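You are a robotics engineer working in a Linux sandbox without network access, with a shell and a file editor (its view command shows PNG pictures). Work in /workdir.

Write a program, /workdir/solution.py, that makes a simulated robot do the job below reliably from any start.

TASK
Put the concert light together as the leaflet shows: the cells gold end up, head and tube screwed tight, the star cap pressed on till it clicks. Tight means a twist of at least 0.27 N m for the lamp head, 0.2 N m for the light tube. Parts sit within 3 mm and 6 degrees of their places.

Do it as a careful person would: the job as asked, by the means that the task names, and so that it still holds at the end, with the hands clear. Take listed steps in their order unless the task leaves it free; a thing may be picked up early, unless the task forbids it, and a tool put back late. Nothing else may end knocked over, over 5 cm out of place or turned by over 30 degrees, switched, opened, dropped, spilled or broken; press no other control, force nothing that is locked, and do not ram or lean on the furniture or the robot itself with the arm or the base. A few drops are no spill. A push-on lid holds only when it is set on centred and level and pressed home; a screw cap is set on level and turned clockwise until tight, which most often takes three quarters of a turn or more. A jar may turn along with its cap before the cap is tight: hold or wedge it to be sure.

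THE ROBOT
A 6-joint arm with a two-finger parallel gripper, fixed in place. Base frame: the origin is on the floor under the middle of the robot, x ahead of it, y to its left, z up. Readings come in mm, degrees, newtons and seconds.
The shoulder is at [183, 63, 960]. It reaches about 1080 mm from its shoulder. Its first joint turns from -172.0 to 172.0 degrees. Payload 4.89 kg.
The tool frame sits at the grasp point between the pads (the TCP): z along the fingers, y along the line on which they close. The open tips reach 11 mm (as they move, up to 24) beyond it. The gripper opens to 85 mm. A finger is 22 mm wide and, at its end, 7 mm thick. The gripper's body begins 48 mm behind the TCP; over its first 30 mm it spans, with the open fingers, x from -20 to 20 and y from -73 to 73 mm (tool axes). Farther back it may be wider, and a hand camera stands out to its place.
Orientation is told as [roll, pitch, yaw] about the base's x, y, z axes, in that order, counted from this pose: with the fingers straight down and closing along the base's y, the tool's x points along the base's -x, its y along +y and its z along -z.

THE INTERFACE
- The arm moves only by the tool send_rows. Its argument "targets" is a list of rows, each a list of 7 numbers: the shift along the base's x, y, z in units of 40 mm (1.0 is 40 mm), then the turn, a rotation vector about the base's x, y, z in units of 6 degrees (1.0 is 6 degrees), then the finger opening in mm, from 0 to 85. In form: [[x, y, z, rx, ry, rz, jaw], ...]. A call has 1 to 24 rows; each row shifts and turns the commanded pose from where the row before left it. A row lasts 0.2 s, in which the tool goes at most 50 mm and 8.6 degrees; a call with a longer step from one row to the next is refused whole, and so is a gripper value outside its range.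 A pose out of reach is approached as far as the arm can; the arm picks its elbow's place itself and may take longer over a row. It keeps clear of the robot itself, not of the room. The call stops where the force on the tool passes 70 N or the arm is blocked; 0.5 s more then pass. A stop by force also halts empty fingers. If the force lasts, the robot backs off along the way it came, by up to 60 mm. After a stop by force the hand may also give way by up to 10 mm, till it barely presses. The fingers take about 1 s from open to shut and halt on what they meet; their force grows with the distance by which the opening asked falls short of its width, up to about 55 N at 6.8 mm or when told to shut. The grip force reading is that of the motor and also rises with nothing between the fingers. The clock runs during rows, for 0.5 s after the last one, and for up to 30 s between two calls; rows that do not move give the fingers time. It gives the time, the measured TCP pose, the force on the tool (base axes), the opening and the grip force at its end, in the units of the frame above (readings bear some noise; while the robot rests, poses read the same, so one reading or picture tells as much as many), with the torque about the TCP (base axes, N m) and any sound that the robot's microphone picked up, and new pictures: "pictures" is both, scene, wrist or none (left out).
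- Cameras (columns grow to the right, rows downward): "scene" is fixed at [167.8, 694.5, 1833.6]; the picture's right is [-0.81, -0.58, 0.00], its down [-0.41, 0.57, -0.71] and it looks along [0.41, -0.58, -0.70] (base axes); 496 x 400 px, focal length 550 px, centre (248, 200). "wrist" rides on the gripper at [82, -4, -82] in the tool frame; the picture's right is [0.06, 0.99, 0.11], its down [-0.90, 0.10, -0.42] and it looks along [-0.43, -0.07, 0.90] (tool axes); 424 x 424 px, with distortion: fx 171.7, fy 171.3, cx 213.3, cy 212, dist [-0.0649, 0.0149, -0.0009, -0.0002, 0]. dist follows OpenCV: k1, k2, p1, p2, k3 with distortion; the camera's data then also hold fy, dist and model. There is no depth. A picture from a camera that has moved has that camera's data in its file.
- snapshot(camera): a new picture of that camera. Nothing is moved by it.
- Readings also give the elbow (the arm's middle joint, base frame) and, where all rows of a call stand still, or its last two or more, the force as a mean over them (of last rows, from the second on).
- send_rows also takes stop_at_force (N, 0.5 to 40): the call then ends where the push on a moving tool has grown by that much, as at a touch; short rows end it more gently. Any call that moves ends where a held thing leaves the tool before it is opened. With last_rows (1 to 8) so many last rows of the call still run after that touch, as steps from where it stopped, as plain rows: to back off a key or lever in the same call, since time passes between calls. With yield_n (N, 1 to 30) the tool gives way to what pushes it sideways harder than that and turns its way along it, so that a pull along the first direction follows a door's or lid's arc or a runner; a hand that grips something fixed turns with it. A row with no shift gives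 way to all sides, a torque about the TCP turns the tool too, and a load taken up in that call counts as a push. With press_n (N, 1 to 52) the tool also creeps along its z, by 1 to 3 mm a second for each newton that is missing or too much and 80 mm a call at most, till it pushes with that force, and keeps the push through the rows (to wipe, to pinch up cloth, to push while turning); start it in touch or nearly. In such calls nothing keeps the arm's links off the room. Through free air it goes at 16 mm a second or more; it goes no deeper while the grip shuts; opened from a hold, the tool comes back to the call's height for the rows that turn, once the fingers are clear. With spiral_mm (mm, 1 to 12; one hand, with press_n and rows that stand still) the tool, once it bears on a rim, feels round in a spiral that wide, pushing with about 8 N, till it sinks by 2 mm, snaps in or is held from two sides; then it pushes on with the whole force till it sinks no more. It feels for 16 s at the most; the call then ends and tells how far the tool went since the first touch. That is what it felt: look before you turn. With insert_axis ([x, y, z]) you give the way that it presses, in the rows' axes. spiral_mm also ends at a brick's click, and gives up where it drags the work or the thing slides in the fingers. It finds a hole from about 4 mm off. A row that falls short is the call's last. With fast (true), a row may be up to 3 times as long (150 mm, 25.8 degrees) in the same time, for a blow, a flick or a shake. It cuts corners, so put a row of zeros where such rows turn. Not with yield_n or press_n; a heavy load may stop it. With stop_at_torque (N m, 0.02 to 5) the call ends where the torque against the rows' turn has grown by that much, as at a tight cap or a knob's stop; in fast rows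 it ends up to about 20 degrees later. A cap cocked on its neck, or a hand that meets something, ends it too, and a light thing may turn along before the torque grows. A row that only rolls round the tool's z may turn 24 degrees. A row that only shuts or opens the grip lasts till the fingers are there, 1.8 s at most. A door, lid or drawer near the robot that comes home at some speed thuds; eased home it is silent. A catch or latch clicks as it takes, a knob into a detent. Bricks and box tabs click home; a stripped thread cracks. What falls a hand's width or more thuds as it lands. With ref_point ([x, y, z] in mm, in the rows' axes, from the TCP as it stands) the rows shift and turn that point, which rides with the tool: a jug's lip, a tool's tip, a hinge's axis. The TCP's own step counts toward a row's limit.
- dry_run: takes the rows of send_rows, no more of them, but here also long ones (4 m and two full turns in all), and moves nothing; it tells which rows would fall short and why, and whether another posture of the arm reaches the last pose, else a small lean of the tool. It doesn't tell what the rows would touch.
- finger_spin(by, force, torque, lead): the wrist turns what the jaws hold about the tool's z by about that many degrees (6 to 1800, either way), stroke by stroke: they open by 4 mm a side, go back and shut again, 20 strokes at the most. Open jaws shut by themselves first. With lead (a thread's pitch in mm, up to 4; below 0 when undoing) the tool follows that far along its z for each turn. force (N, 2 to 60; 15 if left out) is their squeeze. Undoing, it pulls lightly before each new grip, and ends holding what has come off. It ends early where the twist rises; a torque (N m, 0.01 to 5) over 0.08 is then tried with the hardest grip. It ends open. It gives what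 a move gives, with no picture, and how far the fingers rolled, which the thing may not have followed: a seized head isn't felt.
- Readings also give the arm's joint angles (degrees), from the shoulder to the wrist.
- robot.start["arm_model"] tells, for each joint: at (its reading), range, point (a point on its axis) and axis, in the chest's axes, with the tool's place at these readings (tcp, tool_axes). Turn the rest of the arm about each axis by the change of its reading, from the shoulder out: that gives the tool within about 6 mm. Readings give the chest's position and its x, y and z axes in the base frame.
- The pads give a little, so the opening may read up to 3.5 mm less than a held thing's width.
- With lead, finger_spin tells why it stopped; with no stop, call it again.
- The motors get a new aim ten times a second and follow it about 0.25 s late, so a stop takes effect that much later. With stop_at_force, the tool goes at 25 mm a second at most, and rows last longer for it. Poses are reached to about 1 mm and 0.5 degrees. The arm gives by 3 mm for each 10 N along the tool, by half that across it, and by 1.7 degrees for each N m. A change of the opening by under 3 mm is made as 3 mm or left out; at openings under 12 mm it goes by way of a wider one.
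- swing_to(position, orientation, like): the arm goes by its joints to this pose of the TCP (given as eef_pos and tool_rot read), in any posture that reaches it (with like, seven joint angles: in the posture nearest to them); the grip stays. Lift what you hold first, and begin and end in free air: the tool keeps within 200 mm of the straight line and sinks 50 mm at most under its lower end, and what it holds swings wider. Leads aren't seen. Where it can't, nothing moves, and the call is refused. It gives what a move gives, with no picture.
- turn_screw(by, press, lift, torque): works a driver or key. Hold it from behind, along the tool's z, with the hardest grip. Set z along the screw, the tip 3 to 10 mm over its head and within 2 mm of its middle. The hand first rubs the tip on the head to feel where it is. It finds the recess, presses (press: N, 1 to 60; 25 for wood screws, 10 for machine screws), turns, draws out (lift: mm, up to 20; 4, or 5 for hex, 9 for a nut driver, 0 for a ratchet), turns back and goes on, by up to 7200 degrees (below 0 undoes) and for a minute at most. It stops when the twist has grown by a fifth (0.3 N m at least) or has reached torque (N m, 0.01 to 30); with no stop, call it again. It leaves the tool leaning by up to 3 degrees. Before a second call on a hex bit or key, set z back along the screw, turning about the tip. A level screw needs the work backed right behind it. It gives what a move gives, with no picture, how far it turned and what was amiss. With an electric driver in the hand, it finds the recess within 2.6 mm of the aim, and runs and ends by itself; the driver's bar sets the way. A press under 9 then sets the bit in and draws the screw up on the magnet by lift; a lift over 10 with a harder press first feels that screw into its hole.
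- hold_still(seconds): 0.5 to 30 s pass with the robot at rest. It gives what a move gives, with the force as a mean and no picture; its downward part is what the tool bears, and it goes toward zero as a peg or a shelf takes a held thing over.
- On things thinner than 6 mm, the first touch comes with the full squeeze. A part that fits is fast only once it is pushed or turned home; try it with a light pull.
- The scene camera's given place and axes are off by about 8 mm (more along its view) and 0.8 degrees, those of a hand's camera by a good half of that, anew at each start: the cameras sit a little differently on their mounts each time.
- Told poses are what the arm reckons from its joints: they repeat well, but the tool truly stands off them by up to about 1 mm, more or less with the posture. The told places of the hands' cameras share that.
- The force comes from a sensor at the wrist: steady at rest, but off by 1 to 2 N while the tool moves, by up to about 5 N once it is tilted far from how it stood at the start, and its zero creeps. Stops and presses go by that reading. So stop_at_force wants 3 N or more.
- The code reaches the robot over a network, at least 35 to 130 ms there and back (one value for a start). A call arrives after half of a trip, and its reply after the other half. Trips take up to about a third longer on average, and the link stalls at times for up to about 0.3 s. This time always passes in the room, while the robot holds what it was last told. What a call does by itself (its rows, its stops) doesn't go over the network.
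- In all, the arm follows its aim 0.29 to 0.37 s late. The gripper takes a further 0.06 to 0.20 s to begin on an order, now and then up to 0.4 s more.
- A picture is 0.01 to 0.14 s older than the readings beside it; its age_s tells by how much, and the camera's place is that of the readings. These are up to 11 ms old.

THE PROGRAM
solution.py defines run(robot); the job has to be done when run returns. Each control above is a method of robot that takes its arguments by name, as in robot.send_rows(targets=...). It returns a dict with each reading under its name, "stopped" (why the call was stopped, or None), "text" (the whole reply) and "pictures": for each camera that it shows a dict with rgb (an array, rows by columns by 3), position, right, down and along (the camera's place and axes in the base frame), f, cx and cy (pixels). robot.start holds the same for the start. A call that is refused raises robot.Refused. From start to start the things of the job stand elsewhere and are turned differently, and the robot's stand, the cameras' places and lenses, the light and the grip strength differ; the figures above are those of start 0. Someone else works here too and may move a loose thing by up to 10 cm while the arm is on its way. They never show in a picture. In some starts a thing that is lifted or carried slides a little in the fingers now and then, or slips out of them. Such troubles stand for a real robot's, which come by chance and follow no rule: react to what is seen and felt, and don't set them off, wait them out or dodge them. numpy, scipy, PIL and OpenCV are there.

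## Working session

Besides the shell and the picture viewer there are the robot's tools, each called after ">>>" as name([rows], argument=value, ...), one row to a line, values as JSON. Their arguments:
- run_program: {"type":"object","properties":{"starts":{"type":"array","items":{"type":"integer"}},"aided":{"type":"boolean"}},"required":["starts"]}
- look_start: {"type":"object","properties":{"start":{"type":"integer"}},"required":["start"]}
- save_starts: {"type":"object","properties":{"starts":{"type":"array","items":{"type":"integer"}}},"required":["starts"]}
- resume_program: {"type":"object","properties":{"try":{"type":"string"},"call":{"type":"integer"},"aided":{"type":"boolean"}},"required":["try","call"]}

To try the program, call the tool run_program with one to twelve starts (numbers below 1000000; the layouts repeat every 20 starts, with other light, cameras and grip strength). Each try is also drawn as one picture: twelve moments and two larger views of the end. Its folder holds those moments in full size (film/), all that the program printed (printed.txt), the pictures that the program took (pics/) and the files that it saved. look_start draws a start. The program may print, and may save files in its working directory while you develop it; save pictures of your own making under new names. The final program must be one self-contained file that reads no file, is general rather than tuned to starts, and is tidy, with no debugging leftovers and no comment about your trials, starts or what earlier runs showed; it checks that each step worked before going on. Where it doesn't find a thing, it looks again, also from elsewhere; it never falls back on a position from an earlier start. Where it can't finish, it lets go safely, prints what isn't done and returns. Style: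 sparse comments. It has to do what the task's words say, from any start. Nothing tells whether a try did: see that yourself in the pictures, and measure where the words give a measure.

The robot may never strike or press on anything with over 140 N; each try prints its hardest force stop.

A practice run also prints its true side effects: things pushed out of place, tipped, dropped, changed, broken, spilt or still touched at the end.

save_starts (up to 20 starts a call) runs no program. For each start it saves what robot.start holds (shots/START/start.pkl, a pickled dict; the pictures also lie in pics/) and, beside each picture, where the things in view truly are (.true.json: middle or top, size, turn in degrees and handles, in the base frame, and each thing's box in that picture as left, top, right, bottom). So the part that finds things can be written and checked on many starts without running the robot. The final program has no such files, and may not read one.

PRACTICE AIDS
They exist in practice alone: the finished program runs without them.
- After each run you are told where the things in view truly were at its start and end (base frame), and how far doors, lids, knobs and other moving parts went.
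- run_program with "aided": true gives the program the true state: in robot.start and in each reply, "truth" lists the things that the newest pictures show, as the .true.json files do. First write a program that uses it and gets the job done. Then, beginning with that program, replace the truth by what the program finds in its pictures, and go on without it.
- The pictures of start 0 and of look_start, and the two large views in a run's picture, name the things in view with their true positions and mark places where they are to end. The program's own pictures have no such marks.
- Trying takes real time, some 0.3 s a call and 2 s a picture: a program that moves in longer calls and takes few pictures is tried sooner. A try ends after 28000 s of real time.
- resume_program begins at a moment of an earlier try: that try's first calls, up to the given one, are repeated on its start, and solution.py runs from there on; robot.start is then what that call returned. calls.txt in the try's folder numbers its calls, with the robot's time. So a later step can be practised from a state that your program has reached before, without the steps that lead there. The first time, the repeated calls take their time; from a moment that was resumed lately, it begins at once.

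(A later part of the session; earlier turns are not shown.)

```bash
cd /workdir && cat src/e_view.py src/f_sight.py
```

```text
# Edges of a wide open finger, its link and the palm, in tool axes.
FINGER_EDGES = [((-10.9, 42.7, -23.5), (-10.9, 42.7, 4.5)), ((10.25, 43.5, 8.6), (10.25, 47.5, 8.95)),
                ((11.05, 49.2, -24.0), (11.05, 49.2, -6.0)), ((11.15, 43.95, -23.0), (11.15, 43.95, 6.0)),
                ((11.55, 44.7, -26.8), (11.55, 47.6, -26.8)), ((-5.9, 42.7, 11.2), (6.1, 42.4, 10.55)),
                ((10.7, 8.5, -48.6), (10.7, 14.0, -48.6)), ((17.35, 44.5, -49.4), (17.35, 39.1, -55.8))]
# Middle and spread of each colour, as logarithms: red to blue, green to both, brightness to that of the table.
TONES = {"blue": ((-0.37, 0.03, 0.0), (0.09, 0.05, 0.5)), "wood": ((0.56, 0.1, 0.05), (0.18, 0.12, 0.45)),
         "pink": ((0.27, -0.33, 0.1), (0.12, 0.08, 0.5)), "purple": ((-0.25, -0.4, 0.1), (0.12, 0.1, 0.4)),
         "lilac": ((-0.03, -0.05, 0.55), (0.05, 0.025, 0.25)), "grey": ((0.03, 0.02, 0.25), (0.08, 0.03, 0.4)),
         "black": ((-0.04, 0.0, -0.95), (0.14, 0.06, 0.35)), "green": ((0.3, 0.5, -0.6), (0.3, 0.13, 0.45)),
         "gold": ((1.35, 0.35, -0.25), (0.45, 0.16, 0.45))}


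def sample(image, pixels, how=cv2.INTER_LINEAR):
    grid = pixels.reshape(-1, *pixels.shape[-2:]).astype(np.float32)
    return cv2.remap(image, grid, None, how).reshape(pixels.shape[:-1] + image.shape[2:])


class View:
    """A picture of the hand's camera and the place from which it was taken."""

    def __init__(self, picture, arm, mount, grey):
        self.rgb = np.ascontiguousarray(picture["rgb"], np.uint8)
        self.K = np.array([[picture["f"], 0, picture["cx"]], [0, picture["fy"], picture["cy"]], [0, 0, 1]])
        self.dist = np.array(picture["dist"], float)
        self.told = np.array(picture["position"], float)
        self.told_frame = Rotation.from_matrix([picture[k] for k in ("right", "down", "along")]).as_matrix()
        self.p, self.R, self.opening, self.grey = arm.p, arm.R, arm.opening, grey
        self.remount(mount)

    def remount(self, mount):
        self.eye = self.told + mount[:3] @ self.told_frame
        self.frame = turn(mount[3:]).T @ self.told_frame
        self.free = np.ones(self.rgb.shape[:2], np.float32)
        for low, high in list(zip(*hand_boxes(self.opening)))[:6] + [((5, -73, -80), (38, 73, -46))]:
            corners = np.array(np.meshgrid(*zip(low, high))).reshape(3, -1).T
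            outline = self.project(corners @ self.R.T + self.p)
            cv2.fillConvexPoly(self.free, cv2.convexHull(outline.round().astype(np.int32)), 0)

    def project(self, points):
        x, y, z = np.moveaxis((points - self.eye) @ self.frame.T, -1, 0)
        z = np.maximum(z, np.hypot(x, y) / 2.2 + 1e-6)
        x, y = x / z, y / z
        k1, k2, p1, p2, k3 = self.dist
        r = x * x + y * y
        k = 1 + r * (k1 + r * (k2 + r * k3)) + 2 * (p1 * y + p2 * x)
        return np.stack([x * k + p2 * r, y * k + p1 * r], -1) * self.K.diagonal()[:2] + self.K[:2, 2]

    def clear(self, pixels):
        return sample(self.free, pixels) > 0.99

    def edges(self, pixels, normals, reach):
        """The colour edges across a line of points: at which point, how far off it, how strong."""
        steps = np.arange(-reach - 1, reach + 1.01, 0.5)
        strip = sample(self.smooth, pixels[:, None] + steps[:, None] * normals[:, None], cv2.INTER_CUBIC)
        slope = norm(strip[:, 2:] - strip[:, :-2], axis=2)
        i, k = np.nonzero((slope[:, 1:-1] > slope[:, :-2]) & (slope[:, 1:-1] >= slope[:, 2:]))
        before, peak, after = slope[i, k], slope[i, k + 1], slope[i, k + 2]
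        offset = steps[k + 2] + 0.25 * (after - before) / (2 * peak - before - after)
        contrast = (peak / (strip[i, k + 2].mean(1) + 40) / 0.13) ** 2
        return i, offset, contrast / (1 + contrast)

    @cached_property
    def smooth(self):
        return cv2.GaussianBlur(self.rgb.astype(np.float32), (0, 0), 0.7)

    @cached_property
    def colours(self):
        """For each colour, how likely each pixel is to have it."""
        red, green, blue = np.moveaxis(np.log((self.smooth + 2) / self.grey), -1, 0)
        tone = np.stack([red - blue, green - (red + blue) / 2, np.log(self.smooth.mean(2) + 2)], -1)
        bluish = (tone[..., 0] < -0.18) & (tone[..., 1] > -0.18) & (tone[..., 2] > 3.6) & (self.free > 0)
        table = np.median(np.r_[tone[bluish], [[-0.37, 0.03, 4.5]] * 500], axis=0)
        middles = {name: np.add(middle, [0, 0, table[2]]) for name, (middle, _) in TONES.items()} | {"blue": table}
        odds = np.array([(1 + (((tone - middles[k]) / TONES[k][1]) ** 2).sum(2) / 8) ** -5.5 for k in TONES], np.float32)
        return dict(zip(TONES, odds / (odds.sum(0) + 1e-3)))


def calibrate(views):
    """Finds how the camera truly sits on the hand, and how it shows grey, by the open fingers."""
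    view = copy(views[0])
    view.remount(np.zeros(6))
    view.smooth = np.mean([v.smooth for v in views], axis=0)
    ends = np.concatenate([np.multiply(FINGER_EDGES, [1, side, 1]) for side in (1, -1)]) @ view.R.T + view.p
    edges = [np.linspace(a, b, int(norm(b - a)) + 2) for a, b in ends]
    points, ahead = np.concatenate([e[:-1] for e in edges]), np.concatenate([e[1:] for e in edges])
    slope = cv2.GaussianBlur(np.hypot(*np.gradient(np.log(view.smooth.mean(2) + 20))), (0, 0), 1.0)
    shifts = np.mgrid[-14:15, -14:15, -22:23:2].reshape(3, -1).T
    best = sample(slope, view.project(points[::2] - (shifts @ view.frame)[:, None])).sum(1).argmax()
    mount = np.r_[shifts[best], 0.0, 0.0, 0.0]

    def lines(view, change):
        view.remount(mount + change)
        return view.project(points), view.project(ahead)

    for reach in (3, 1.5):
        mount = mount + snap([view], lines, lambda *_: np.ones(len(points), bool), np.diag([3, 3, 3, 0.5, 0.5, 0.5]), reach)[0]
    strips = np.linspace([[11, 46.5, -23], [11, -46.5, -23]], [[11, 46.5, 4], [11, -46.5, 4]], 20) @ view.R.T + view.p
    return mount, np.median(sample(view.smooth, view.project(strips)), axis=0).mean(0)


def snap(views, lines, shown, freedom, reach):
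    """Fits drawn lines to the edges in pictures. Gives the change and the share of the lines that lies on an edge.

    lines(view, change) gives pixels and their neighbours along the lines; each row of freedom is a likely change.
    """
    x = np.zeros(len(freedom))
    for widths in (np.geomspace(reach / 2, 0.6, 12), [0.8, 0.6, 0.5, 0.5, 0.5]):
        slopes, found, count = [], [], 0
        for view in views:
            pixels, ahead = lines(view, x @ freedom)
            seen = shown(view, x @ freedom)
            normals = unit(ahead - pixels)[:, ::-1] * [1, -1]
            if seen.any():
                i, offset, strength = view.edges(pixels[seen], normals[seen], 2 * widths[0] + 0.5)
                found.append((i + count, offset, strength))
                slopes.append([((lines(view, x @ freedom + row / 20)[0] - pixels) * normals).sum(1)[seen] * 20 for row in freedom])
                count += seen.sum()
        if count < 20:
            return x @ freedom, 0.0
        i, offset, strength = (np.concatenate(c) for c in zip(*found))
        J, step = np.hstack(slopes).T[i], 0 * x
        for width in widths:
            weight = strength * np.exp(-0.5 * ((offset - J @ step) / width) ** 2)
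            weight /= np.bincount(i, weight)[i] + 0.25
            step = np.linalg.solve((J.T * weight) @ J + np.eye(len(x)), J.T @ (weight * offset) - x)
        x = x + step
    return x @ freedom, weight.sum() / count


def fit(part, views, freedom, reach=6, others=()):
    def lines(view, change):
        points, ways = part.varied(change).outline(view.eye)
        return view.project(points), view.project(points + 0.2 * ways)

    def shown(view, change):
        now = part.varied(change)
        points = now.outline(view.eye)[0]
        hidden = now.covers(points, view.eye, -0.15).any(0) | ((points - now.foot) @ now.axis < now.sunk - 0.01)
        for other in others:
            hidden |= other.covers(points, view.eye, 0.8).any(0)
        return ~hidden & view.clear(view.project(points))

    for reach in (reach, 2):
        change, support = snap(views, lines, shown, freedom, reach)
        part = part.varied(change)
    return part, support


def loose(across=0.0, up=0.0, tilt=0.0, swing=0.0, spin=0.0, scale=0.0):
    rows = np.diag([across, across, up, tilt, tilt, swing, spin, scale])
    return rows[rows.any(1)]


def likeness(part, views, shifts=np.zeros((1, 3)), others=()):
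    """How well the pictures' colours agree with the part, at each shift of it."""
    total, count = 0.0, 1e-9
    for view in views:
        points, section = part.patches(view.eye)
        pixels = view.project(points + shifts[:, None])
        seen = view.clear(pixels)
        for other in others:
            seen &= ~other.covers(points, view.eye, 0.8).any(0)
        for k, (_, _, _, colour) in enumerate(part.sections):
            own = np.mean(section[section >= 0] == k) * (colour != "grey")
            total += (sample(view.colours[colour], pixels) * seen) @ ((section == k) - 0.7 * own * (section < 0))
        count += (0.95 * seen + 0.05) @ (section >= 0)
    return total / count


ORDER = ["cell 1", "cell 2", "cell 3", "head", "rod", "tube", "cap"]
LOOKOUTS = [(440, -480), (460, -190), (480, 100), (730, 100), (730, -170), (680, -440)]
PLAN = np.moveaxis(np.mgrid[120:1300:3, -930:720:3, 0:1], 0, -1)[:, :, 0].astype(float)
# At scale 1: how high a part stands in its holder, and how deep.
HOLDERS = {"cell": (4.0, 18.0), "rod": (4.0, 18.0), "grip": (4.0, 36.0)}


def glow(views, colours, points):
    """How likely each picture shows one of the colours at the points, and whether it shows them at all."""
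    pixels = [view.project(points) for view in views]
    seen = np.array([view.clear(at) for view, at in zip(views, pixels)])
    return seen * [sample(sum(view.colours[c] for c in colours), at) for view, at in zip(views, pixels)], seen


def largest(mask):
    labels = cv2.connectedComponents(cv2.morphologyEx(mask.astype(np.uint8), cv2.MORPH_OPEN, np.ones((15, 15))))[1]
    return labels == 1 + np.bincount(labels.ravel(), minlength=2)[1:].argmax()


class Sight:
    """Finds the things in the pictures of the hand's camera."""

    def __init__(self, arm, room):
        self.arm, self.room = arm, room
        self.mount, self.grey, self.scale = np.zeros(6), None, 1.0
        self.bare = None
        self.wood = np.zeros(PLAN.shape[:2], bool)
        self.tower, self.surveys = [], 0

    def look(self):
        self.arm.send([np.zeros(6)])
        return View(self.arm.robot.snapshot(camera="wrist")["pictures"]["wrist"], self.arm, self.mount, self.grey)

    def look_from(self, q):
        self.room.travel(q, 85)
        return self.look()

    def circle(self, part):
        """Three pictures from round about, in which the camera's errors cancel."""
        arm = self.arm
        spot = np.r_[part.middle[:2], part.hull[:, 2].max() + 50]
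        while (arm.posture(pose(spot + UP * 60, 0)) or (0, 0))[1] < 15 and norm(spot[:2]) > 600:
            spot = spot - 10 * heading(bearing(spot))
        square = arm.square(spot)
        poses = [pose(spot, square + angle) for angle in np.copysign(120, arm.q[5] - square) * np.array([1, 0, -1])]
        rise = self.room.lowest(np.linspace(poses[0], poses[2], 13), 85, 16)
        return [self.look_from(shifted(q, UP * rise)) for q in poses]

    def find_table(self, views):
        """Only at the table's height do its edges and the leaflet's foot fall together in all pictures."""
        def sharpness(points):
            blue, seen = glow(views, ["blue"], points)
            slopes = np.nan_to_num(np.gradient(np.where(seen, blue, np.nan), axis=(1, 2)))
            count = np.maximum(seen.sum(0), 2)
            return (slopes.sum(1) ** 2 - (slopes ** 2).sum(1)).sum(0) / count / (count - 1)

        table = self.arm.chest[2] - 220
        for step, plan in ((15, PLAN[::5, ::5]), (2, PLAN[::2, ::2])):
            table = max(table + step * np.arange(-8, 9), key=lambda z: sharpness(plan + UP * z).sum())
        plan = PLAN + UP * table
        blue = glow(views, ["blue"], plan)[0].max(0) > 0.5
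        top = cv2.fillConvexPoly(np.zeros(blue.shape, np.uint8), cv2.convexHull(cv2.findNonZero(largest(blue) * np.uint8(1))), 1)
        leaflet = largest(cv2.erode(top, np.ones((11, 11))) > blue)
        rim = (cv2.dilate(leaflet * np.uint8(1), np.ones((9, 9))) > 0) & (sharpness(plan) > 0.03)
        points, middle = plan[rim], plan[leaflet].mean(0)
        normals = heading(np.arange(0.0, 360.0))
        depths = (middle - points) @ normals.T
        votes = np.array([np.convolve(np.histogram(d, 300, (0, 600))[0], [1, 2, 2, 2, 1], "same") for d in depths.T])
        angle, depth = np.unravel_index(votes.argmax(), votes.shape)
        foot = points[abs(depths[:, angle] - 2 * depth - 1) < 6]
        along = np.cross(UP, normals[angle])
        left, right = np.percentile((foot - foot.mean(0)) @ along, [0, 100])
        rise = (right - left) * (0.459 * normals[angle] + 0.632 * UP)
        sheet = foot.mean(0) + np.linspace(left, right, 45)[:, None, None] * along + np.linspace(0, 1.03, 35)[:, None] * rise
        self.room.table, self.room.fixtures["leaflet"] = table, sheet.reshape(-1, 3)
        self.bare = top > leaflet

    def postures(self, kind):
        """The ways in which a part may rest, each as a list of parts with their middles over the origin."""
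        lift, sunk = np.multiply(HOLDERS.get(kind, (0, 0)), self.scale)
        part = Part(kind, UP * (self.room.table + lift), UP, self.scale, sunk=sunk)
        yield [part]
        if kind not in HOLDERS:
            yield [replace(part, foot=part.top, axis=-UP)]
        for floor in {0, lift + sunk} if kind != "grip" else ():
            middle = UP * (self.room.table + floor + part.radius)
            yield [Part(kind, middle - axis * part.length / 2, axis, self.scale) for axis in heading(np.arange(0.0, 360, 12))]

    def guesses(self, kind, views, area):
        """Parts laid over the blotches of their most telling colour."""
        shifts = np.mgrid[-2:3, -2:3, 0:1].reshape(3, -1).T * (2.0 if kind in ("cell", "rod") else 4.0)
        for models in self.postures(kind):
            first = models[0]
            a, b, _, colour = first.sections[0 if kind == "head" or kind == "cell" and first.lying else -1]
            mark = (max(a, first.sunk) + b) / 2
            odds, seen = glow(views, [colour], PLAN + UP * (first.foot + mark * first.axis))
            share = odds.sum(0) / (seen.sum(0) + 0.5) * area
            labels = cv2.connectedComponents(np.uint8(share > 0.3))[1]
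            mass = np.bincount(labels.ravel(), share.ravel() ** 3)[1:]
            for label in 1 + np.argsort(-mass)[:8 if kind == "cell" else 3]:
                centre = PLAN[labels == label].mean(0)
                parts = [replace(m, foot=centre + m.foot * UP - mark * m.axis * (1 - UP)) for m in models]
                scores = np.array([likeness(part, views, shifts) for part in parts])
                i, k = np.unravel_index(scores.argmax(), scores.shape)
                if scores[i, k] > 0.2:
                    yield parts[i].moved(shifts[k])

    def spot(self, names, views, area):
        """Looks for parts of one kind in an area of the table, and notes those that are there."""
        parts, found = self.room.parts, []
        for name in names:
            parts.pop(name, None)
        others = list(parts.values())
        for guess in self.guesses(names[0].split()[0], views, area):
            part, support = fit(guess, views, loose(across=3, up=1.5, swing=5 * guess.lying), 4, others)
            score = likeness(part, views, others=others)[0] + support - ((part.foot - guess.foot)[2] / 14) ** 2
            found.append((score, part))
        log('   spot', names, [(round(s, 2), p.middle.round(1), p.axis.round(2)) for s, p in sorted(found, key=lambda f: -f[0])[:len(names) + 1]])
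        names = list(names)
        for score, part in sorted(found, key=lambda f: -f[0]):
            if names and score > 0.65 and not any(part.overlaps(other) for other in parts.values()):
                parts[names.pop(0)] = part

    def chart_wood(self, views, area):
        """Notes where the rack and the grip's block are."""
        plan = PLAN + UP * (self.room.table + 22 * self.scale)
        odds, seen = glow(views, ["wood", "gold"], plan)
        self.wood[area] = (odds.sum(0) > 0.6 * seen.sum(0))[area]
        ring = self.room.parts["grip"].foot + heading(np.arange(0, 360, 10)) * 50 * self.scale
        self.room.fixtures["wood"] = np.r_[plan[::2, ::2][self.wood[::2, ::2]], ring + UP * 10, ring + UP * 28]

    def survey(self):
        """Looks over the whole table, from other places each time, for all parts that are not fitted yet."""
        room, views = self.room, []
        height = room.table + 250 if self.surveys % 2 else self.arm.chest[2] + 170
        for place in LOOKOUTS:
            q = pose(np.r_[place, height] + 50 * bool(self.surveys) * heading(100.0 * self.surveys), 0)
            views.append(self.look_from(shifted(q, UP * room.lowest([q], 85, 30))))
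        self.surveys += 1
        if not self.tower:
            self.take_bearings(views)
        for name in set(ORDER) - set(self.tower):
            room.parts.pop(name, None)
        for kind in ("head", "tube", "cap", "rod", "cell"):
            names = [name for name in ORDER if name.startswith(kind) and name not in self.tower]
            if names:
                self.spot(names, views, self.bare)
        self.chart_wood(views, self.bare)

    def take_bearings(self, views):
        """Finds the camera's mount, the table, the grip and the size of the parts."""
        parts = self.room.parts
        self.mount, self.grey = calibrate(views)
        for view in views:
            view.grey = self.grey
            view.remount(self.mount)
        self.find_table(views)
        for _ in range(2):
            self.spot(["grip"], views, self.bare)
            self.spot(["head"], views, self.bare)
            if "grip" not in parts or "head" not in parts:
                raise Setback("the grip and the lamp head were not both found")
            head = fit(parts["head"], views, loose(across=3, up=3, scale=0.04), 3)[0]
            self.scale = head.scale
            self.room.table = (head.hull[:, 2].min() + parts["grip"].top[2] - 94 * head.scale) / 2 + 0.6
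        log('bearings', self.mount, 'scale', round(self.scale, 3), 'table', round(self.room.table, 1))
        self.tower = ["grip"]

    def find(self, name):
        """Measures a loose part from close by; if it isn't where it was, looks over the table again."""
        for attempt in range(4):
            if attempt:
                self.survey()
            last = self.room.parts.get(name)
            if last:
                views, distance = self.circle(last), norm((PLAN - last.middle)[..., :2], axis=2)
                self.spot([name], views, self.bare & (distance < 14 + (last.length / 2 if last.lying else last.radius)))
                self.chart_wood(views, self.bare & (distance < 130))
                part = self.room.parts.get(name)
                if part and norm((part.middle - last.middle)[:2]) < 14:
                    log('found', name, err(self, part))
                    return part
        raise Setback(f"the {name} was not found")

    def still_there(self, part):
        view = self.look()
        now, support = fit(part, [view], loose(across=3, swing=3 * part.lying), 8)
        log('   still', (now.middle - part.middle), round(support, 2), likeness(part, [view]))
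        return norm(now.middle - part.middle) < 2.5 and support + likeness(now, [view])[0] > (0.3 if part.kind == "tube" else 0.55)

    def in_hand(self, held):
        """The held part as it now sits in the tool's axes, for it may have slid down."""
        view = self.look()
        part, freedom, fits = held.carried(view.R, view.p), loose(across=0.1, up=3), []
        for drop in (0, 4, 8, 12):
            now, support = fit(part.moved(-UP * drop), [view], freedom, 4)
            fits.append((support + likeness(now, [view])[0] / 2 - abs(now.foot - part.foot)[2] / 150, now))
        score, now = max(fits, key=lambda f: f[0])
        log('   in hand', held.kind, now.foot - part.foot, round(score, 2), err(self, part))
        return held.moved((now.foot - part.foot) * UP @ view.R)

    def spin_of_cells(self, cell):
        """How the grip is turned, by the gold ends of the cells in it."""
        angles, radii = np.mgrid[0:360:4.0, 6:12:1.0]
        ring = np.r_[self.room.parts["grip"].top[:2], cell.top[2] - 2] + heading(angles) * radii[..., None] * cell.scale
        gold = glow([self.look()], ["gold"], ring)[0][0]
        log('   spin', round(bearing((gold[..., None] * heading(3 * angles)).sum((0, 1))) / 3), 'true', [wrap(t['yaw'] + 90, 0, 120) for t in _Spy.truth or [] if t['name'] == 'light grip'])
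        return bearing((gold[..., None] * heading(3 * angles)).sum((0, 1))) / 3

    def inspect(self, expected):
        """Measures the parts of the tower that are given by name; those that aren't seen come back as None."""
        parts = {name: self.room.parts[name] for name in self.tower} | expected
        views, seen = self.circle(max(parts.values(), key=lambda p: p.top[2])), {}
        for name, part in expected.items():
            others = [other for key, other in parts.items() if key != name and other.top[2] > part.top[2] - 3]
            spins = (0, 30, 60, 90) if len(parts) == 1 else (0,)
            freedom = loose(across=2, up=2, tilt=0.3, spin=5 * (name == "grip"))
            now, support = max((fit(replace(part, spin=part.spin + spin), views, freedom, 5, others) for spin in spins), key=lambda f: f[1])
            colour = likeness(now, views, others=others)[0]
            log('   inspect', name, now.top - part.top, 'spin', round(now.spin - part.spin), round(support, 2), round(colour, 2), err(self, now))
            seen[name] = now if support > 0.3 and (colour > 0.3 or name == "tube") else None
        return seen
```

```bash
cd /workdir && cat src/g_job.py
```

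```text
# At scale 1: how far above a part's foot the fingertips go, when it stands and when it lies.
TIPS = {"cell": (27.0, 30.0), "head": (9.0, 12.0), "rod": (70.0, 60.0), "tube": (76.0, 66.0), "cap": (7.5, 9.0)}
# What a part goes onto, and at scale 1 how deep: when it is let go, and in the end.
SEATS = {"cell": ("grip", 11.0, 31.4), "head": ("grip", 8.0, 12.0), "rod": ("head", 10.0, 10.3),
         "tube": ("head", 6.0, 10.0), "cap": ("tube", 5.0, 6.2)}
# The twist to be felt, in N m, with a margin for the sensor's noise.
TWISTS = {"head": 0.42, "tube": 0.36}


class Hand:
    """Takes parts up and sets them down."""

    def __init__(self, arm, room, sight):
        self.arm, self.room, self.sight = arm, room, sight
        self.held = None

    def grasp(self, part, tips, yaw, pitch=0.0, roll=0.0):
        """The pose that has the shut fingertips at that point, rolled round the part's axis."""
        spin, R = turn(part.axis * roll), axes(pose(tips, yaw, pitch))
        point = part.foot + spin @ (tips - reach_of_tips(2 * part.radius) * R[:, 2] - part.foot)
        return pose_of(point, spin @ R, self.arm.square(point))

    def top_grasps(self, part, pitch=0.0):
        tips = part.foot + part.axis * (TIPS[part.kind][0] * part.scale + 11 * abs(heading(pitch)[1]))
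        for offset in range(-150, 151, 30 if pitch else 15):
            yield self.grasp(part, tips, self.arm.square(tips) + offset, pitch), pitch, abs(offset) / 40 + abs(pitch) / 5

    def side_grasps(self, part):
        """Grasps for moving a part: the pose, the pitch at which it is then set down, and a cost."""
        if part.upright:
            for pitch in (-12.0, -22.0, 20.0):
                yield from self.top_grasps(part, pitch)
        elif part.lying:
            for pitch, roll in product((45, 35, 55, -38, -45, 0.1, -0.1), (0, 12, -12, 24, -24)):
                cos, sin, _ = heading(abs(pitch))
                corner = 1 + 11 * sin + (part.radius + 12) * heading(abs(roll))[1]
                along = TIPS[part.kind][1] * part.scale if abs(pitch) > 1 else part.length / 2
                tips = part.foot + part.axis * along + UP * max(corner - part.radius, -9 * cos)
                if corner - 11 * sin < part.radius - 2.5:
                    q = self.grasp(part, tips, bearing(part.axis * pitch), pitch, roll)
                    tilt = 90 * np.sign(round(pitch))
                    yield q, pitch - tilt, abs(roll) / 8 + (abs(pitch - 45) / 10 if tilt else 30)
        else:
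            for pitch, yaw in product((45, 52), range(0, 360, 30)):
                tips = part.top + UP * max(1 + 11 * heading(pitch)[1], part.length - 25) - 6 * heading(yaw)
                yield self.grasp(part, tips, yaw, pitch), pitch - 90, 0.0

    def best(self, name, grasps):
        width, options = 2 * self.room.parts[name].radius, []
        for (q, pitch, cost), spare in product(grasps, (20, 10)):
            gap = self.room.clearance(q, width + spare, [name])
            if gap > 2.5:
                gap = min(gap, *(self.room.clearance(shifted(q, UP * z), width + spare, [name]) for z in (30, 60)))
            if gap > 2.5:
                options.append((min(gap, 14) + spare / 3 - cost, q, width + spare, pitch))
        return [option[1:] for option in sorted(options, key=lambda o: -o[0])]

    def free_place(self, name, held, pitch):
        """A pose that sets the held part down on the table with room all round."""
        room, here = self.room, self.room.parts[name].middle if name in self.room.parts else self.arm.p
        spots = PLAN[::10, ::10][cv2.erode(np.uint8(self.sight.bare), np.ones((51, 51)))[::10, ::10] > 0]
        gaps = cKDTree(room.cloud([name])[:, :2]).query(spots[:, :2])[0]
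        costs = norm(spots - here * (1 - UP), axis=1) / 5 - np.minimum(gaps, 130) + np.maximum(abs(norm(spots, axis=1) - 600), 110)
        for spot, offset in product(spots[np.argsort(costs)[:12]], (0, 45, -45, 90, -90, 135, -135)):
            q = pose(spot, self.arm.square(spot) + offset, pitch)
            laid = held.carried(axes(q), 0)
            q[:3] = np.r_[(spot - laid.middle)[:2], room.table - laid.hull[:, 2].min()]
            if min(room.clearance(shifted(q, UP * z), 2 * held.radius + 30, [name]) for z in (0, 60)) > 2.5:
                return q
        return None

    def ready(self, name):
        """Finds a part, and stands it upright in a free place unless it can be taken from straight above."""
        for _ in range(5):
            part = self.sight.find(name)
            options = self.best(name, self.top_grasps(part)) if part.upright else []
            if options:
                return options[0][:2]
            for q, jaw, pitch in self.best(name, self.side_grasps(part)):
                place = self.free_place(name, part.moved(-q[:3]).carried(axes(q).T, 0), pitch)
                if place is not None:
                    log('rearrange', name, q, jaw, pitch, place)
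                    self.pick(name, q, jaw)
                    self.set_down(name, place)
                    break
            else:
                break
        raise Setback(f"there is no room to grasp the {name}")

    def pick(self, name, q, jaw):
        arm, part = self.arm, self.room.parts[name]
        above = part.hull[:, 2].max() + 34 - q[2]
        self.room.travel(shifted(q, UP * above), jaw)
        if not self.sight.still_there(part):
            raise Setback(f"the {name} has moved")
        if arm.move(q, step=5, stop_at_force=6):
            raise Setback(f"the fingers met something by the {name}")
        arm.settle(q, 0.5)
        if not self.sight.still_there(part):
            raise Setback(f"the {name} has moved")
        self.take(name, 30)

    def take(self, name, height):
        arm, part = self.arm, self.room.parts[name]
        arm.grip(2 * part.radius - 7)
        held = self.room.parts.pop(name).moved(-arm.p).carried(arm.R.T, 0)
        self.held = Part(part.kind, held.foot * [1, 0, 1], unit(held.axis * [1, 0, 1]), part.scale)
        log('   gripped', name, arm.opening, 'of', round(2 * part.radius, 1), held.foot, held.axis)
        if not self.holding():
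            raise Setback(f"the fingers missed the {name}")
        if arm.lift(height, step=8) or not self.holding():
            raise Setback(f"the {name} could not be lifted ({arm.stopped})")

    def holding(self):
        return self.held is not None and abs(self.arm.opening - 2 * self.held.radius) < 4

    def recheck(self):
        """Looks how the part sits in the fingers, and tells how far it has slid."""
        before, self.held = self.held, self.sight.in_hand(self.held)
        if not self.holding():
            raise Setback(f"the {before.kind} slipped out of the fingers")
        return self.arm.R @ (self.held.foot - before.foot)

    def set_down(self, name, q):
        arm = self.arm
        self.room.travel(shifted(q, UP * 22), load=self.held.hull)
        zero = arm.feel(1)[0]
        for _ in range(4):
            arm.lower(arm.p[2] - q[2] + 8, force=4)
            if arm.force[2] - zero[2] > 2 or arm.p[2] < q[2] + 1:
                break
        log('   set down', arm.p[2] - q[2], arm.force - zero, arm.stopped)
        arm.ease(zero)
        part = self.held.carried(arm.R, arm.p)
        self.room.parts[name] = replace(part, axis=unit(part.axis * (1 - UP if part.lying else UP)))
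        self.release(30)
        arm.move(shifted(arm.q, -60 * arm.R[:, 2]), step=15)

    def release(self, spare):
        self.arm.grip(2 * self.held.radius + spare)
        self.held = None

    def standing(self, foot, yaw):
        """The pose in which the held part stands upright with its foot at that point."""
        q = pose(foot, yaw, np.degrees(np.arctan2(self.held.axis[0], -self.held.axis[2])))
        return shifted(q, -axes(q) @ self.held.foot)

    def insert(self, mouth, depth, phase):
        """Lowers the held part into its seat. Where it meets the rim, it lifts and tries the likeliest other spot."""
        arm, room, tower = self.arm, self.room, self.sight.tower
        over = max(room.parts[name].top[2] for name in tower) - mouth[2]
        square = arm.square(mouth)
        yaws = square + np.arange(-90, 91, 15) if phase is None else [wrap(phase, square, 120)]
        yaw = max(yaws, key=lambda y: min(
            20, room.clearance(self.standing(mouth - UP * depth, y), 2 * self.held.radius + 16, tower)) - abs(y - square) / 30)
        room.travel(self.standing(mouth + UP * (over + 20), yaw), load=self.held.hull)
        self.recheck()
        if over > 5:
            arm.move(self.standing(mouth + UP * (over + 4), yaw), step=5, stop_at_force=6)
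            arm.settle(self.standing(mouth + UP * (over + 4), yaw), 0.6)
        arm.move(self.standing(mouth + UP * 3, yaw), step=5, stop_at_force=6)
        spots = np.mgrid[-3:3.1:0.2, -3:3.1:0.2].reshape(2, -1).T
        belief = (1 + (norm(spots, axis=1) / 0.8) ** 2) ** -2.0
        for attempt in range(24):
            if attempt % 4 == 0:
                self.recheck()
            arm.settle(self.standing(mouth + [*spots[belief.argmax()], 3], yaw))
            offset, start = self.held.carried(arm.R, arm.p).foot - mouth, arm.p[2]
            zero = arm.feel()
            arm.lower(offset[2] + depth + 3 * (self.held.kind != "cell"))
            sunk = start - arm.p[2] - offset[2]
            log('   sunk', self.held.kind, round(sunk, 1), 'of', round(depth, 1), 'off', offset[:2])
            if sunk > 0.6 * depth:
                return
            arm.send([np.r_[-UP * 2, 0, 0, 0]] * 2)
            force, torque = arm.feel() - zero
            if force[2] < 3:
                arm.lower(depth)
                if start - arm.p[2] - offset[2] > 0.8 * depth:
                    return
            else:
                contact = np.cross(UP, 1000 * torque + np.cross(arm.p - mouth, force))[:2] / force[2]
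                log('     felt', force, contact)
                belief *= 1.1 + np.tanh(unit(spots - offset[:2]) @ contact / 8)
            belief *= 1 - 0.95 * np.exp(-(norm(spots - offset[:2], axis=1) / 0.6) ** 4)
            arm.lift(start - arm.p[2])
        raise Setback(f"the {self.held.kind} did not go into its seat")

    def withdraw(self, name):
        """Gets clear after a setback; a part that is still held is first stood on the table."""
        arm = self.arm
        if self.holding():
            arm.lift(max(40, self.room.lowest([arm.q], arm.opening, 10, self.held.hull)), step=8)
            held = self.held.carried(arm.R, arm.p)
            pitch = np.degrees(np.arctan2(self.held.axis[0], -self.held.axis[2]))
            place = self.free_place(name, self.held, wrap(pitch, 0, 90) if not held.upright else pitch)
            if place is not None:
                return self.set_down(name, place)
        self.held = None
        arm.grip(arm.opening + 12)
        arm.lift(50, step=10)


class Thread:
    """Screws a part onto the tower. The grip is loose in its block, so it is pressed or wedged there meanwhile."""

    def __init__(self, arm, room, part):
        self.arm, self.room, self.part = arm, room, part
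        self.press, self.strokes = 22, 0
        self.lead = 0.0  # how far the part is turned against the hand

    def regrip(self, offset):
        arm, part, before = self.arm, self.part, self.arm.q[5]
        yaw = arm.square(part.foot) + offset
        q = pose(part.foot + UP * (TIPS[part.kind][0] * part.scale + 3 + reach_of_tips(2 * part.radius)), yaw)
        arm.grip(2 * part.radius + 16)
        if norm((arm.p - q[:3])[:2]) < 6 and abs(arm.p[2] - q[2]) < 30:
            arm.roll(arm.q[5] - yaw)
        else:
            self.room.travel(pose(part.top + UP * 42, yaw))
            if arm.move(q, step=5, stop_at_force=6):
                raise Setback(f"the fingers met something by the {part.kind}")
        arm.settle(q, 0.5)
        zero = arm.feel(2)
        arm.grip(0)
        if abs(arm.opening - 2 * part.radius) > 4:
            raise Setback(f"the fingers missed the {part.kind}")
        self.lead += before - arm.q[5]
        return zero

    def stroke(self, angle):
        """One sweep of the wrist. Tells the twist at its end and how far the hand sank."""
        arm, zero = self.arm, self.regrip(angle / 2)
        arm.press(self.press)
        height = arm.p[2]
        arm.roll(angle, 15, press_n=self.press)
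        twist, sunk = (zero[1] - arm.torque) @ arm.R[:, 2], height - arm.p[2]
        log('   stroke', self.part.kind, angle, round(sunk, 1), 'tw', round(twist, 2), rel(arm, self.part.kind))
        if sunk > 4:
            self.press = max(12, self.press - 5)
        arm.ease(zero[0])
        return twist, sunk

    @contextmanager
    def wedged(self, moment):
        """Leans the tower with that moment; gives a function that turns the part and tells the twist."""
        arm, zero = self.arm, self.regrip(60)
        home, pivot, axis = arm.p, np.r_[self.part.foot[:2], self.room.table + 18], heading(arm.q[5] + 165)

        def twist(angle):
            for _ in range(14):
                felt = np.cross(arm.p - pivot, zero[0] - arm.force) / 1000 + zero[1] - arm.torque
                if felt @ axis > moment or norm(arm.q[3:5]) > 9:
                    break
                arm.send([np.r_[0, 0, 0, axis * 0.8], np.zeros(6)], ref_point=list(pivot - arm.p), press_n=10)
            arm.roll(angle, 3, press_n=10)
            log('     twist', angle, round((zero[1] - arm.torque) @ arm.R[:, 2], 2), 'lean', round(norm(arm.q[3:5]), 1), rel(arm, self.part.kind))
            return (zero[1] - arm.torque) @ arm.R[:, 2]

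        log('   wedge', self.part.kind, moment)
        yield twist
        arm.move(pose(home, arm.q[5]), step=4)
        arm.ease(zero[0])

    def run_down(self):
        for self.strokes in range(1, 7):
            twist, sunk = self.stroke(300)
            if self.strokes > 2 and (twist > 0.11 or abs(sunk) < 0.45):
                break

    def tighten(self, probe):
        """Twists the part against its stop. With probe it is also turned back a little: False tells that it gave way."""
        for moment in (1.3, 1.5, 1.7, 1.9):
            with self.wedged(moment) as twist:
                if any(twist(4) > 0.3 for _ in range(10)):
                    for _ in range(2):
                        if probe and min(twist(-4), twist(-4)) > -0.16:
                            return False
                        felt = [twist(4) for _ in range(6)]
                        if max(felt) > 0.7:
                            break
                    if sorted(felt)[-2] > TWISTS[self.part.kind]:
                        return True
            self.stroke(300)
        raise Setback(f"the {self.part.kind} did not come tight")

    def undo(self):
        with self.wedged(1.5) as twist:
            for _ in range(4):
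                twist(-12)
        for _ in range(self.strokes + 1):
            self.stroke(-300)
        self.regrip(0)


class Job:
    def __init__(self, robot):
        self.arm = Arm(robot)
        self.room = Room(self.arm)
        self.sight = Sight(self.arm, self.room)
        self.hand = Hand(self.arm, self.room, self.sight)

    def seated(self, name):
        """The part as it sits in the end."""
        kind = name.split()[0]
        base = self.room.parts[SEATS[kind][0]]
        mouth = base.holes()[ORDER.index(name)] if kind == "cell" else base.top
        depth = SEATS[kind][2] * base.scale
        return Part(kind, mouth - base.axis * depth, base.axis, base.scale, sunk=depth * (kind not in TWISTS)), mouth

    def push(self, top, force, proud):
        """Presses on a point with the shut fingertips, and tells how much higher it stays."""
        arm = self.arm
        q = pose(top + UP * reach_of_tips(0), arm.q[5])
        arm.move(shifted(arm.q, UP * max(0, q[2] + proud + 8 - arm.p[2])), step=10)
        self.room.travel(shifted(q, UP * (proud + 8)))
        arm.grip(0)
        arm.settle(shifted(q, UP * (proud + 8)), 0.7)
        zero = arm.force
        arm.lower(proud + 14)
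        log('   touch at', round(arm.p[2] - q[2], 1))
        for _ in range(4):
            height = arm.p[2]
            if height < q[2] - 4:
                break
            arm.press(force, 8)
            if arm.p[2] < q[2] + 2 and force < 50 or arm.p[2] > height - 0.5 and force > 50:
                break
            force = min(52, force + 20)
        height = arm.p[2] - q[2]
        log('   pressed to', round(height, 1), arm.force - zero)
        arm.lift(40)
        return height

    def place(self, name, phase=None):
        part, mouth = self.seated(name)
        self.hand.insert(mouth, SEATS[part.kind][1] * part.scale, phase)
        self.hand.release(6 if part.kind == "cell" else 16)
        self.sight.tower.append(name)
        self.room.parts[name] = part
        log('   placed', name, rel(self.arm, name) if name in TWISTS else '')

    def restart(self, thread, phase):
        """Takes the head off and sets it on again, turned by that angle against the cells."""
        arm = self.arm
        thread.undo()
        self.room.parts["head"] = thread.part.moved(UP * 4 * thread.part.scale)
        self.hand.take("head", 25)
        above = arm.q
        if arm.move(shifted(above, 9 * arm.R[:, 1]), step=1.5, stop_at_force=4):
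            arm.move(above)
            arm.lower(27)
            self.hand.release(16)
            self.room.parts["head"] = thread.part
            raise Setback("the head did not come off")
        self.sight.tower.remove("head")
        arm.move(shifted(above, UP * 40 - 20 * arm.R[:, 0]), step=10)
        self.place("head", self.sight.spin_of_cells(self.seated("cell 1")[0]) + phase - thread.lead)

    def fasten(self, part):
        if part.kind in TWISTS:
            # At most angles the head rides up on the cells and springs back, short of its stop.
            thread, phase = Thread(self.arm, self.room, part), self.arm.q[5] - self.room.parts["grip"].spin
            for k in range(1, 15):
                thread.run_down()
                if thread.tighten(probe=part.kind == "head" and k < 14):
                    break
                self.restart(thread, phase + 18.5 * k)
            self.arm.grip(2 * part.radius + 20)
            self.arm.lift(50)
        elif part.kind == "cap":
            self.push(part.top, 52, 6)
            if self.arm.clicks == self.clicks:
                raise Setback("the cap did not click")
        elif abs(self.push(part.top, 12, 22 if part.kind == "cell" else 6)) > 3:
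            raise Setback(f"the {part.kind} is not down in its seat")

    def confirm(self, name):
        """Looks whether a part sits on the tower, and how far it is from its place."""
        base, parts, tower = SEATS[name.split()[0]][0], self.room.parts, self.sight.tower
        part = self.seated(name)[0]
        seen = self.sight.inspect({name: part} | ({base: parts[base]} if part.kind == "cell" else {}))
        parts.update({key: now for key, now in seen.items() if now})
        if name in tower and not seen[name]:
            tower.remove(name)
            del parts[name]
        elif name not in tower and seen[name]:
            tower.append(name)
        return abs(seen[name].top[2] - part.top[2]) if seen[name] else np.inf

    def prepare(self, name, again):
        if again or not self.sight.tower:
            self.sight.survey()
        self.hand.ready(name)
        grip = self.sight.inspect({"grip": self.room.parts["grip"]})["grip"]
        if not grip:
            raise Setback("the grip was not seen from close by")
        self.room.parts["grip"] = grip

    def mount(self, name, again):
        if again:
            self.confirm(name)
        else:
            self.clicks = self.arm.clicks
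        if name not in self.sight.tower:
            self.hand.pick(name, *self.hand.ready(name))
            self.place(name)
        self.fasten(self.seated(name)[0])
        if self.confirm(name) > 2.2:
            raise Setback(f"the {name} does not sit in its place")

    def attempt(self, step, name):
        for k in range(5):
            try:
                if k:
                    self.hand.withdraw(name)
                step(name, k > 0)
                log('DONE', step.__name__, name)
                return True
            except (Setback, self.arm.robot.Refused) as trouble:
                log('SETBACK', trouble)
                print(f"Setback: {trouble}.")
        return False


def run(robot):
    job = Job(robot)
    left = list(ORDER)
    if job.attempt(job.prepare, "tube"):
        while left and job.attempt(job.mount, left[0]):
            left.pop(0)
    if left:
        job.attempt(lambda name, again: again or job.hand.withdraw(name), left[0])
        print("Not done:", ", ".join(left))
    else:
        print("The concert light is put together.")
```

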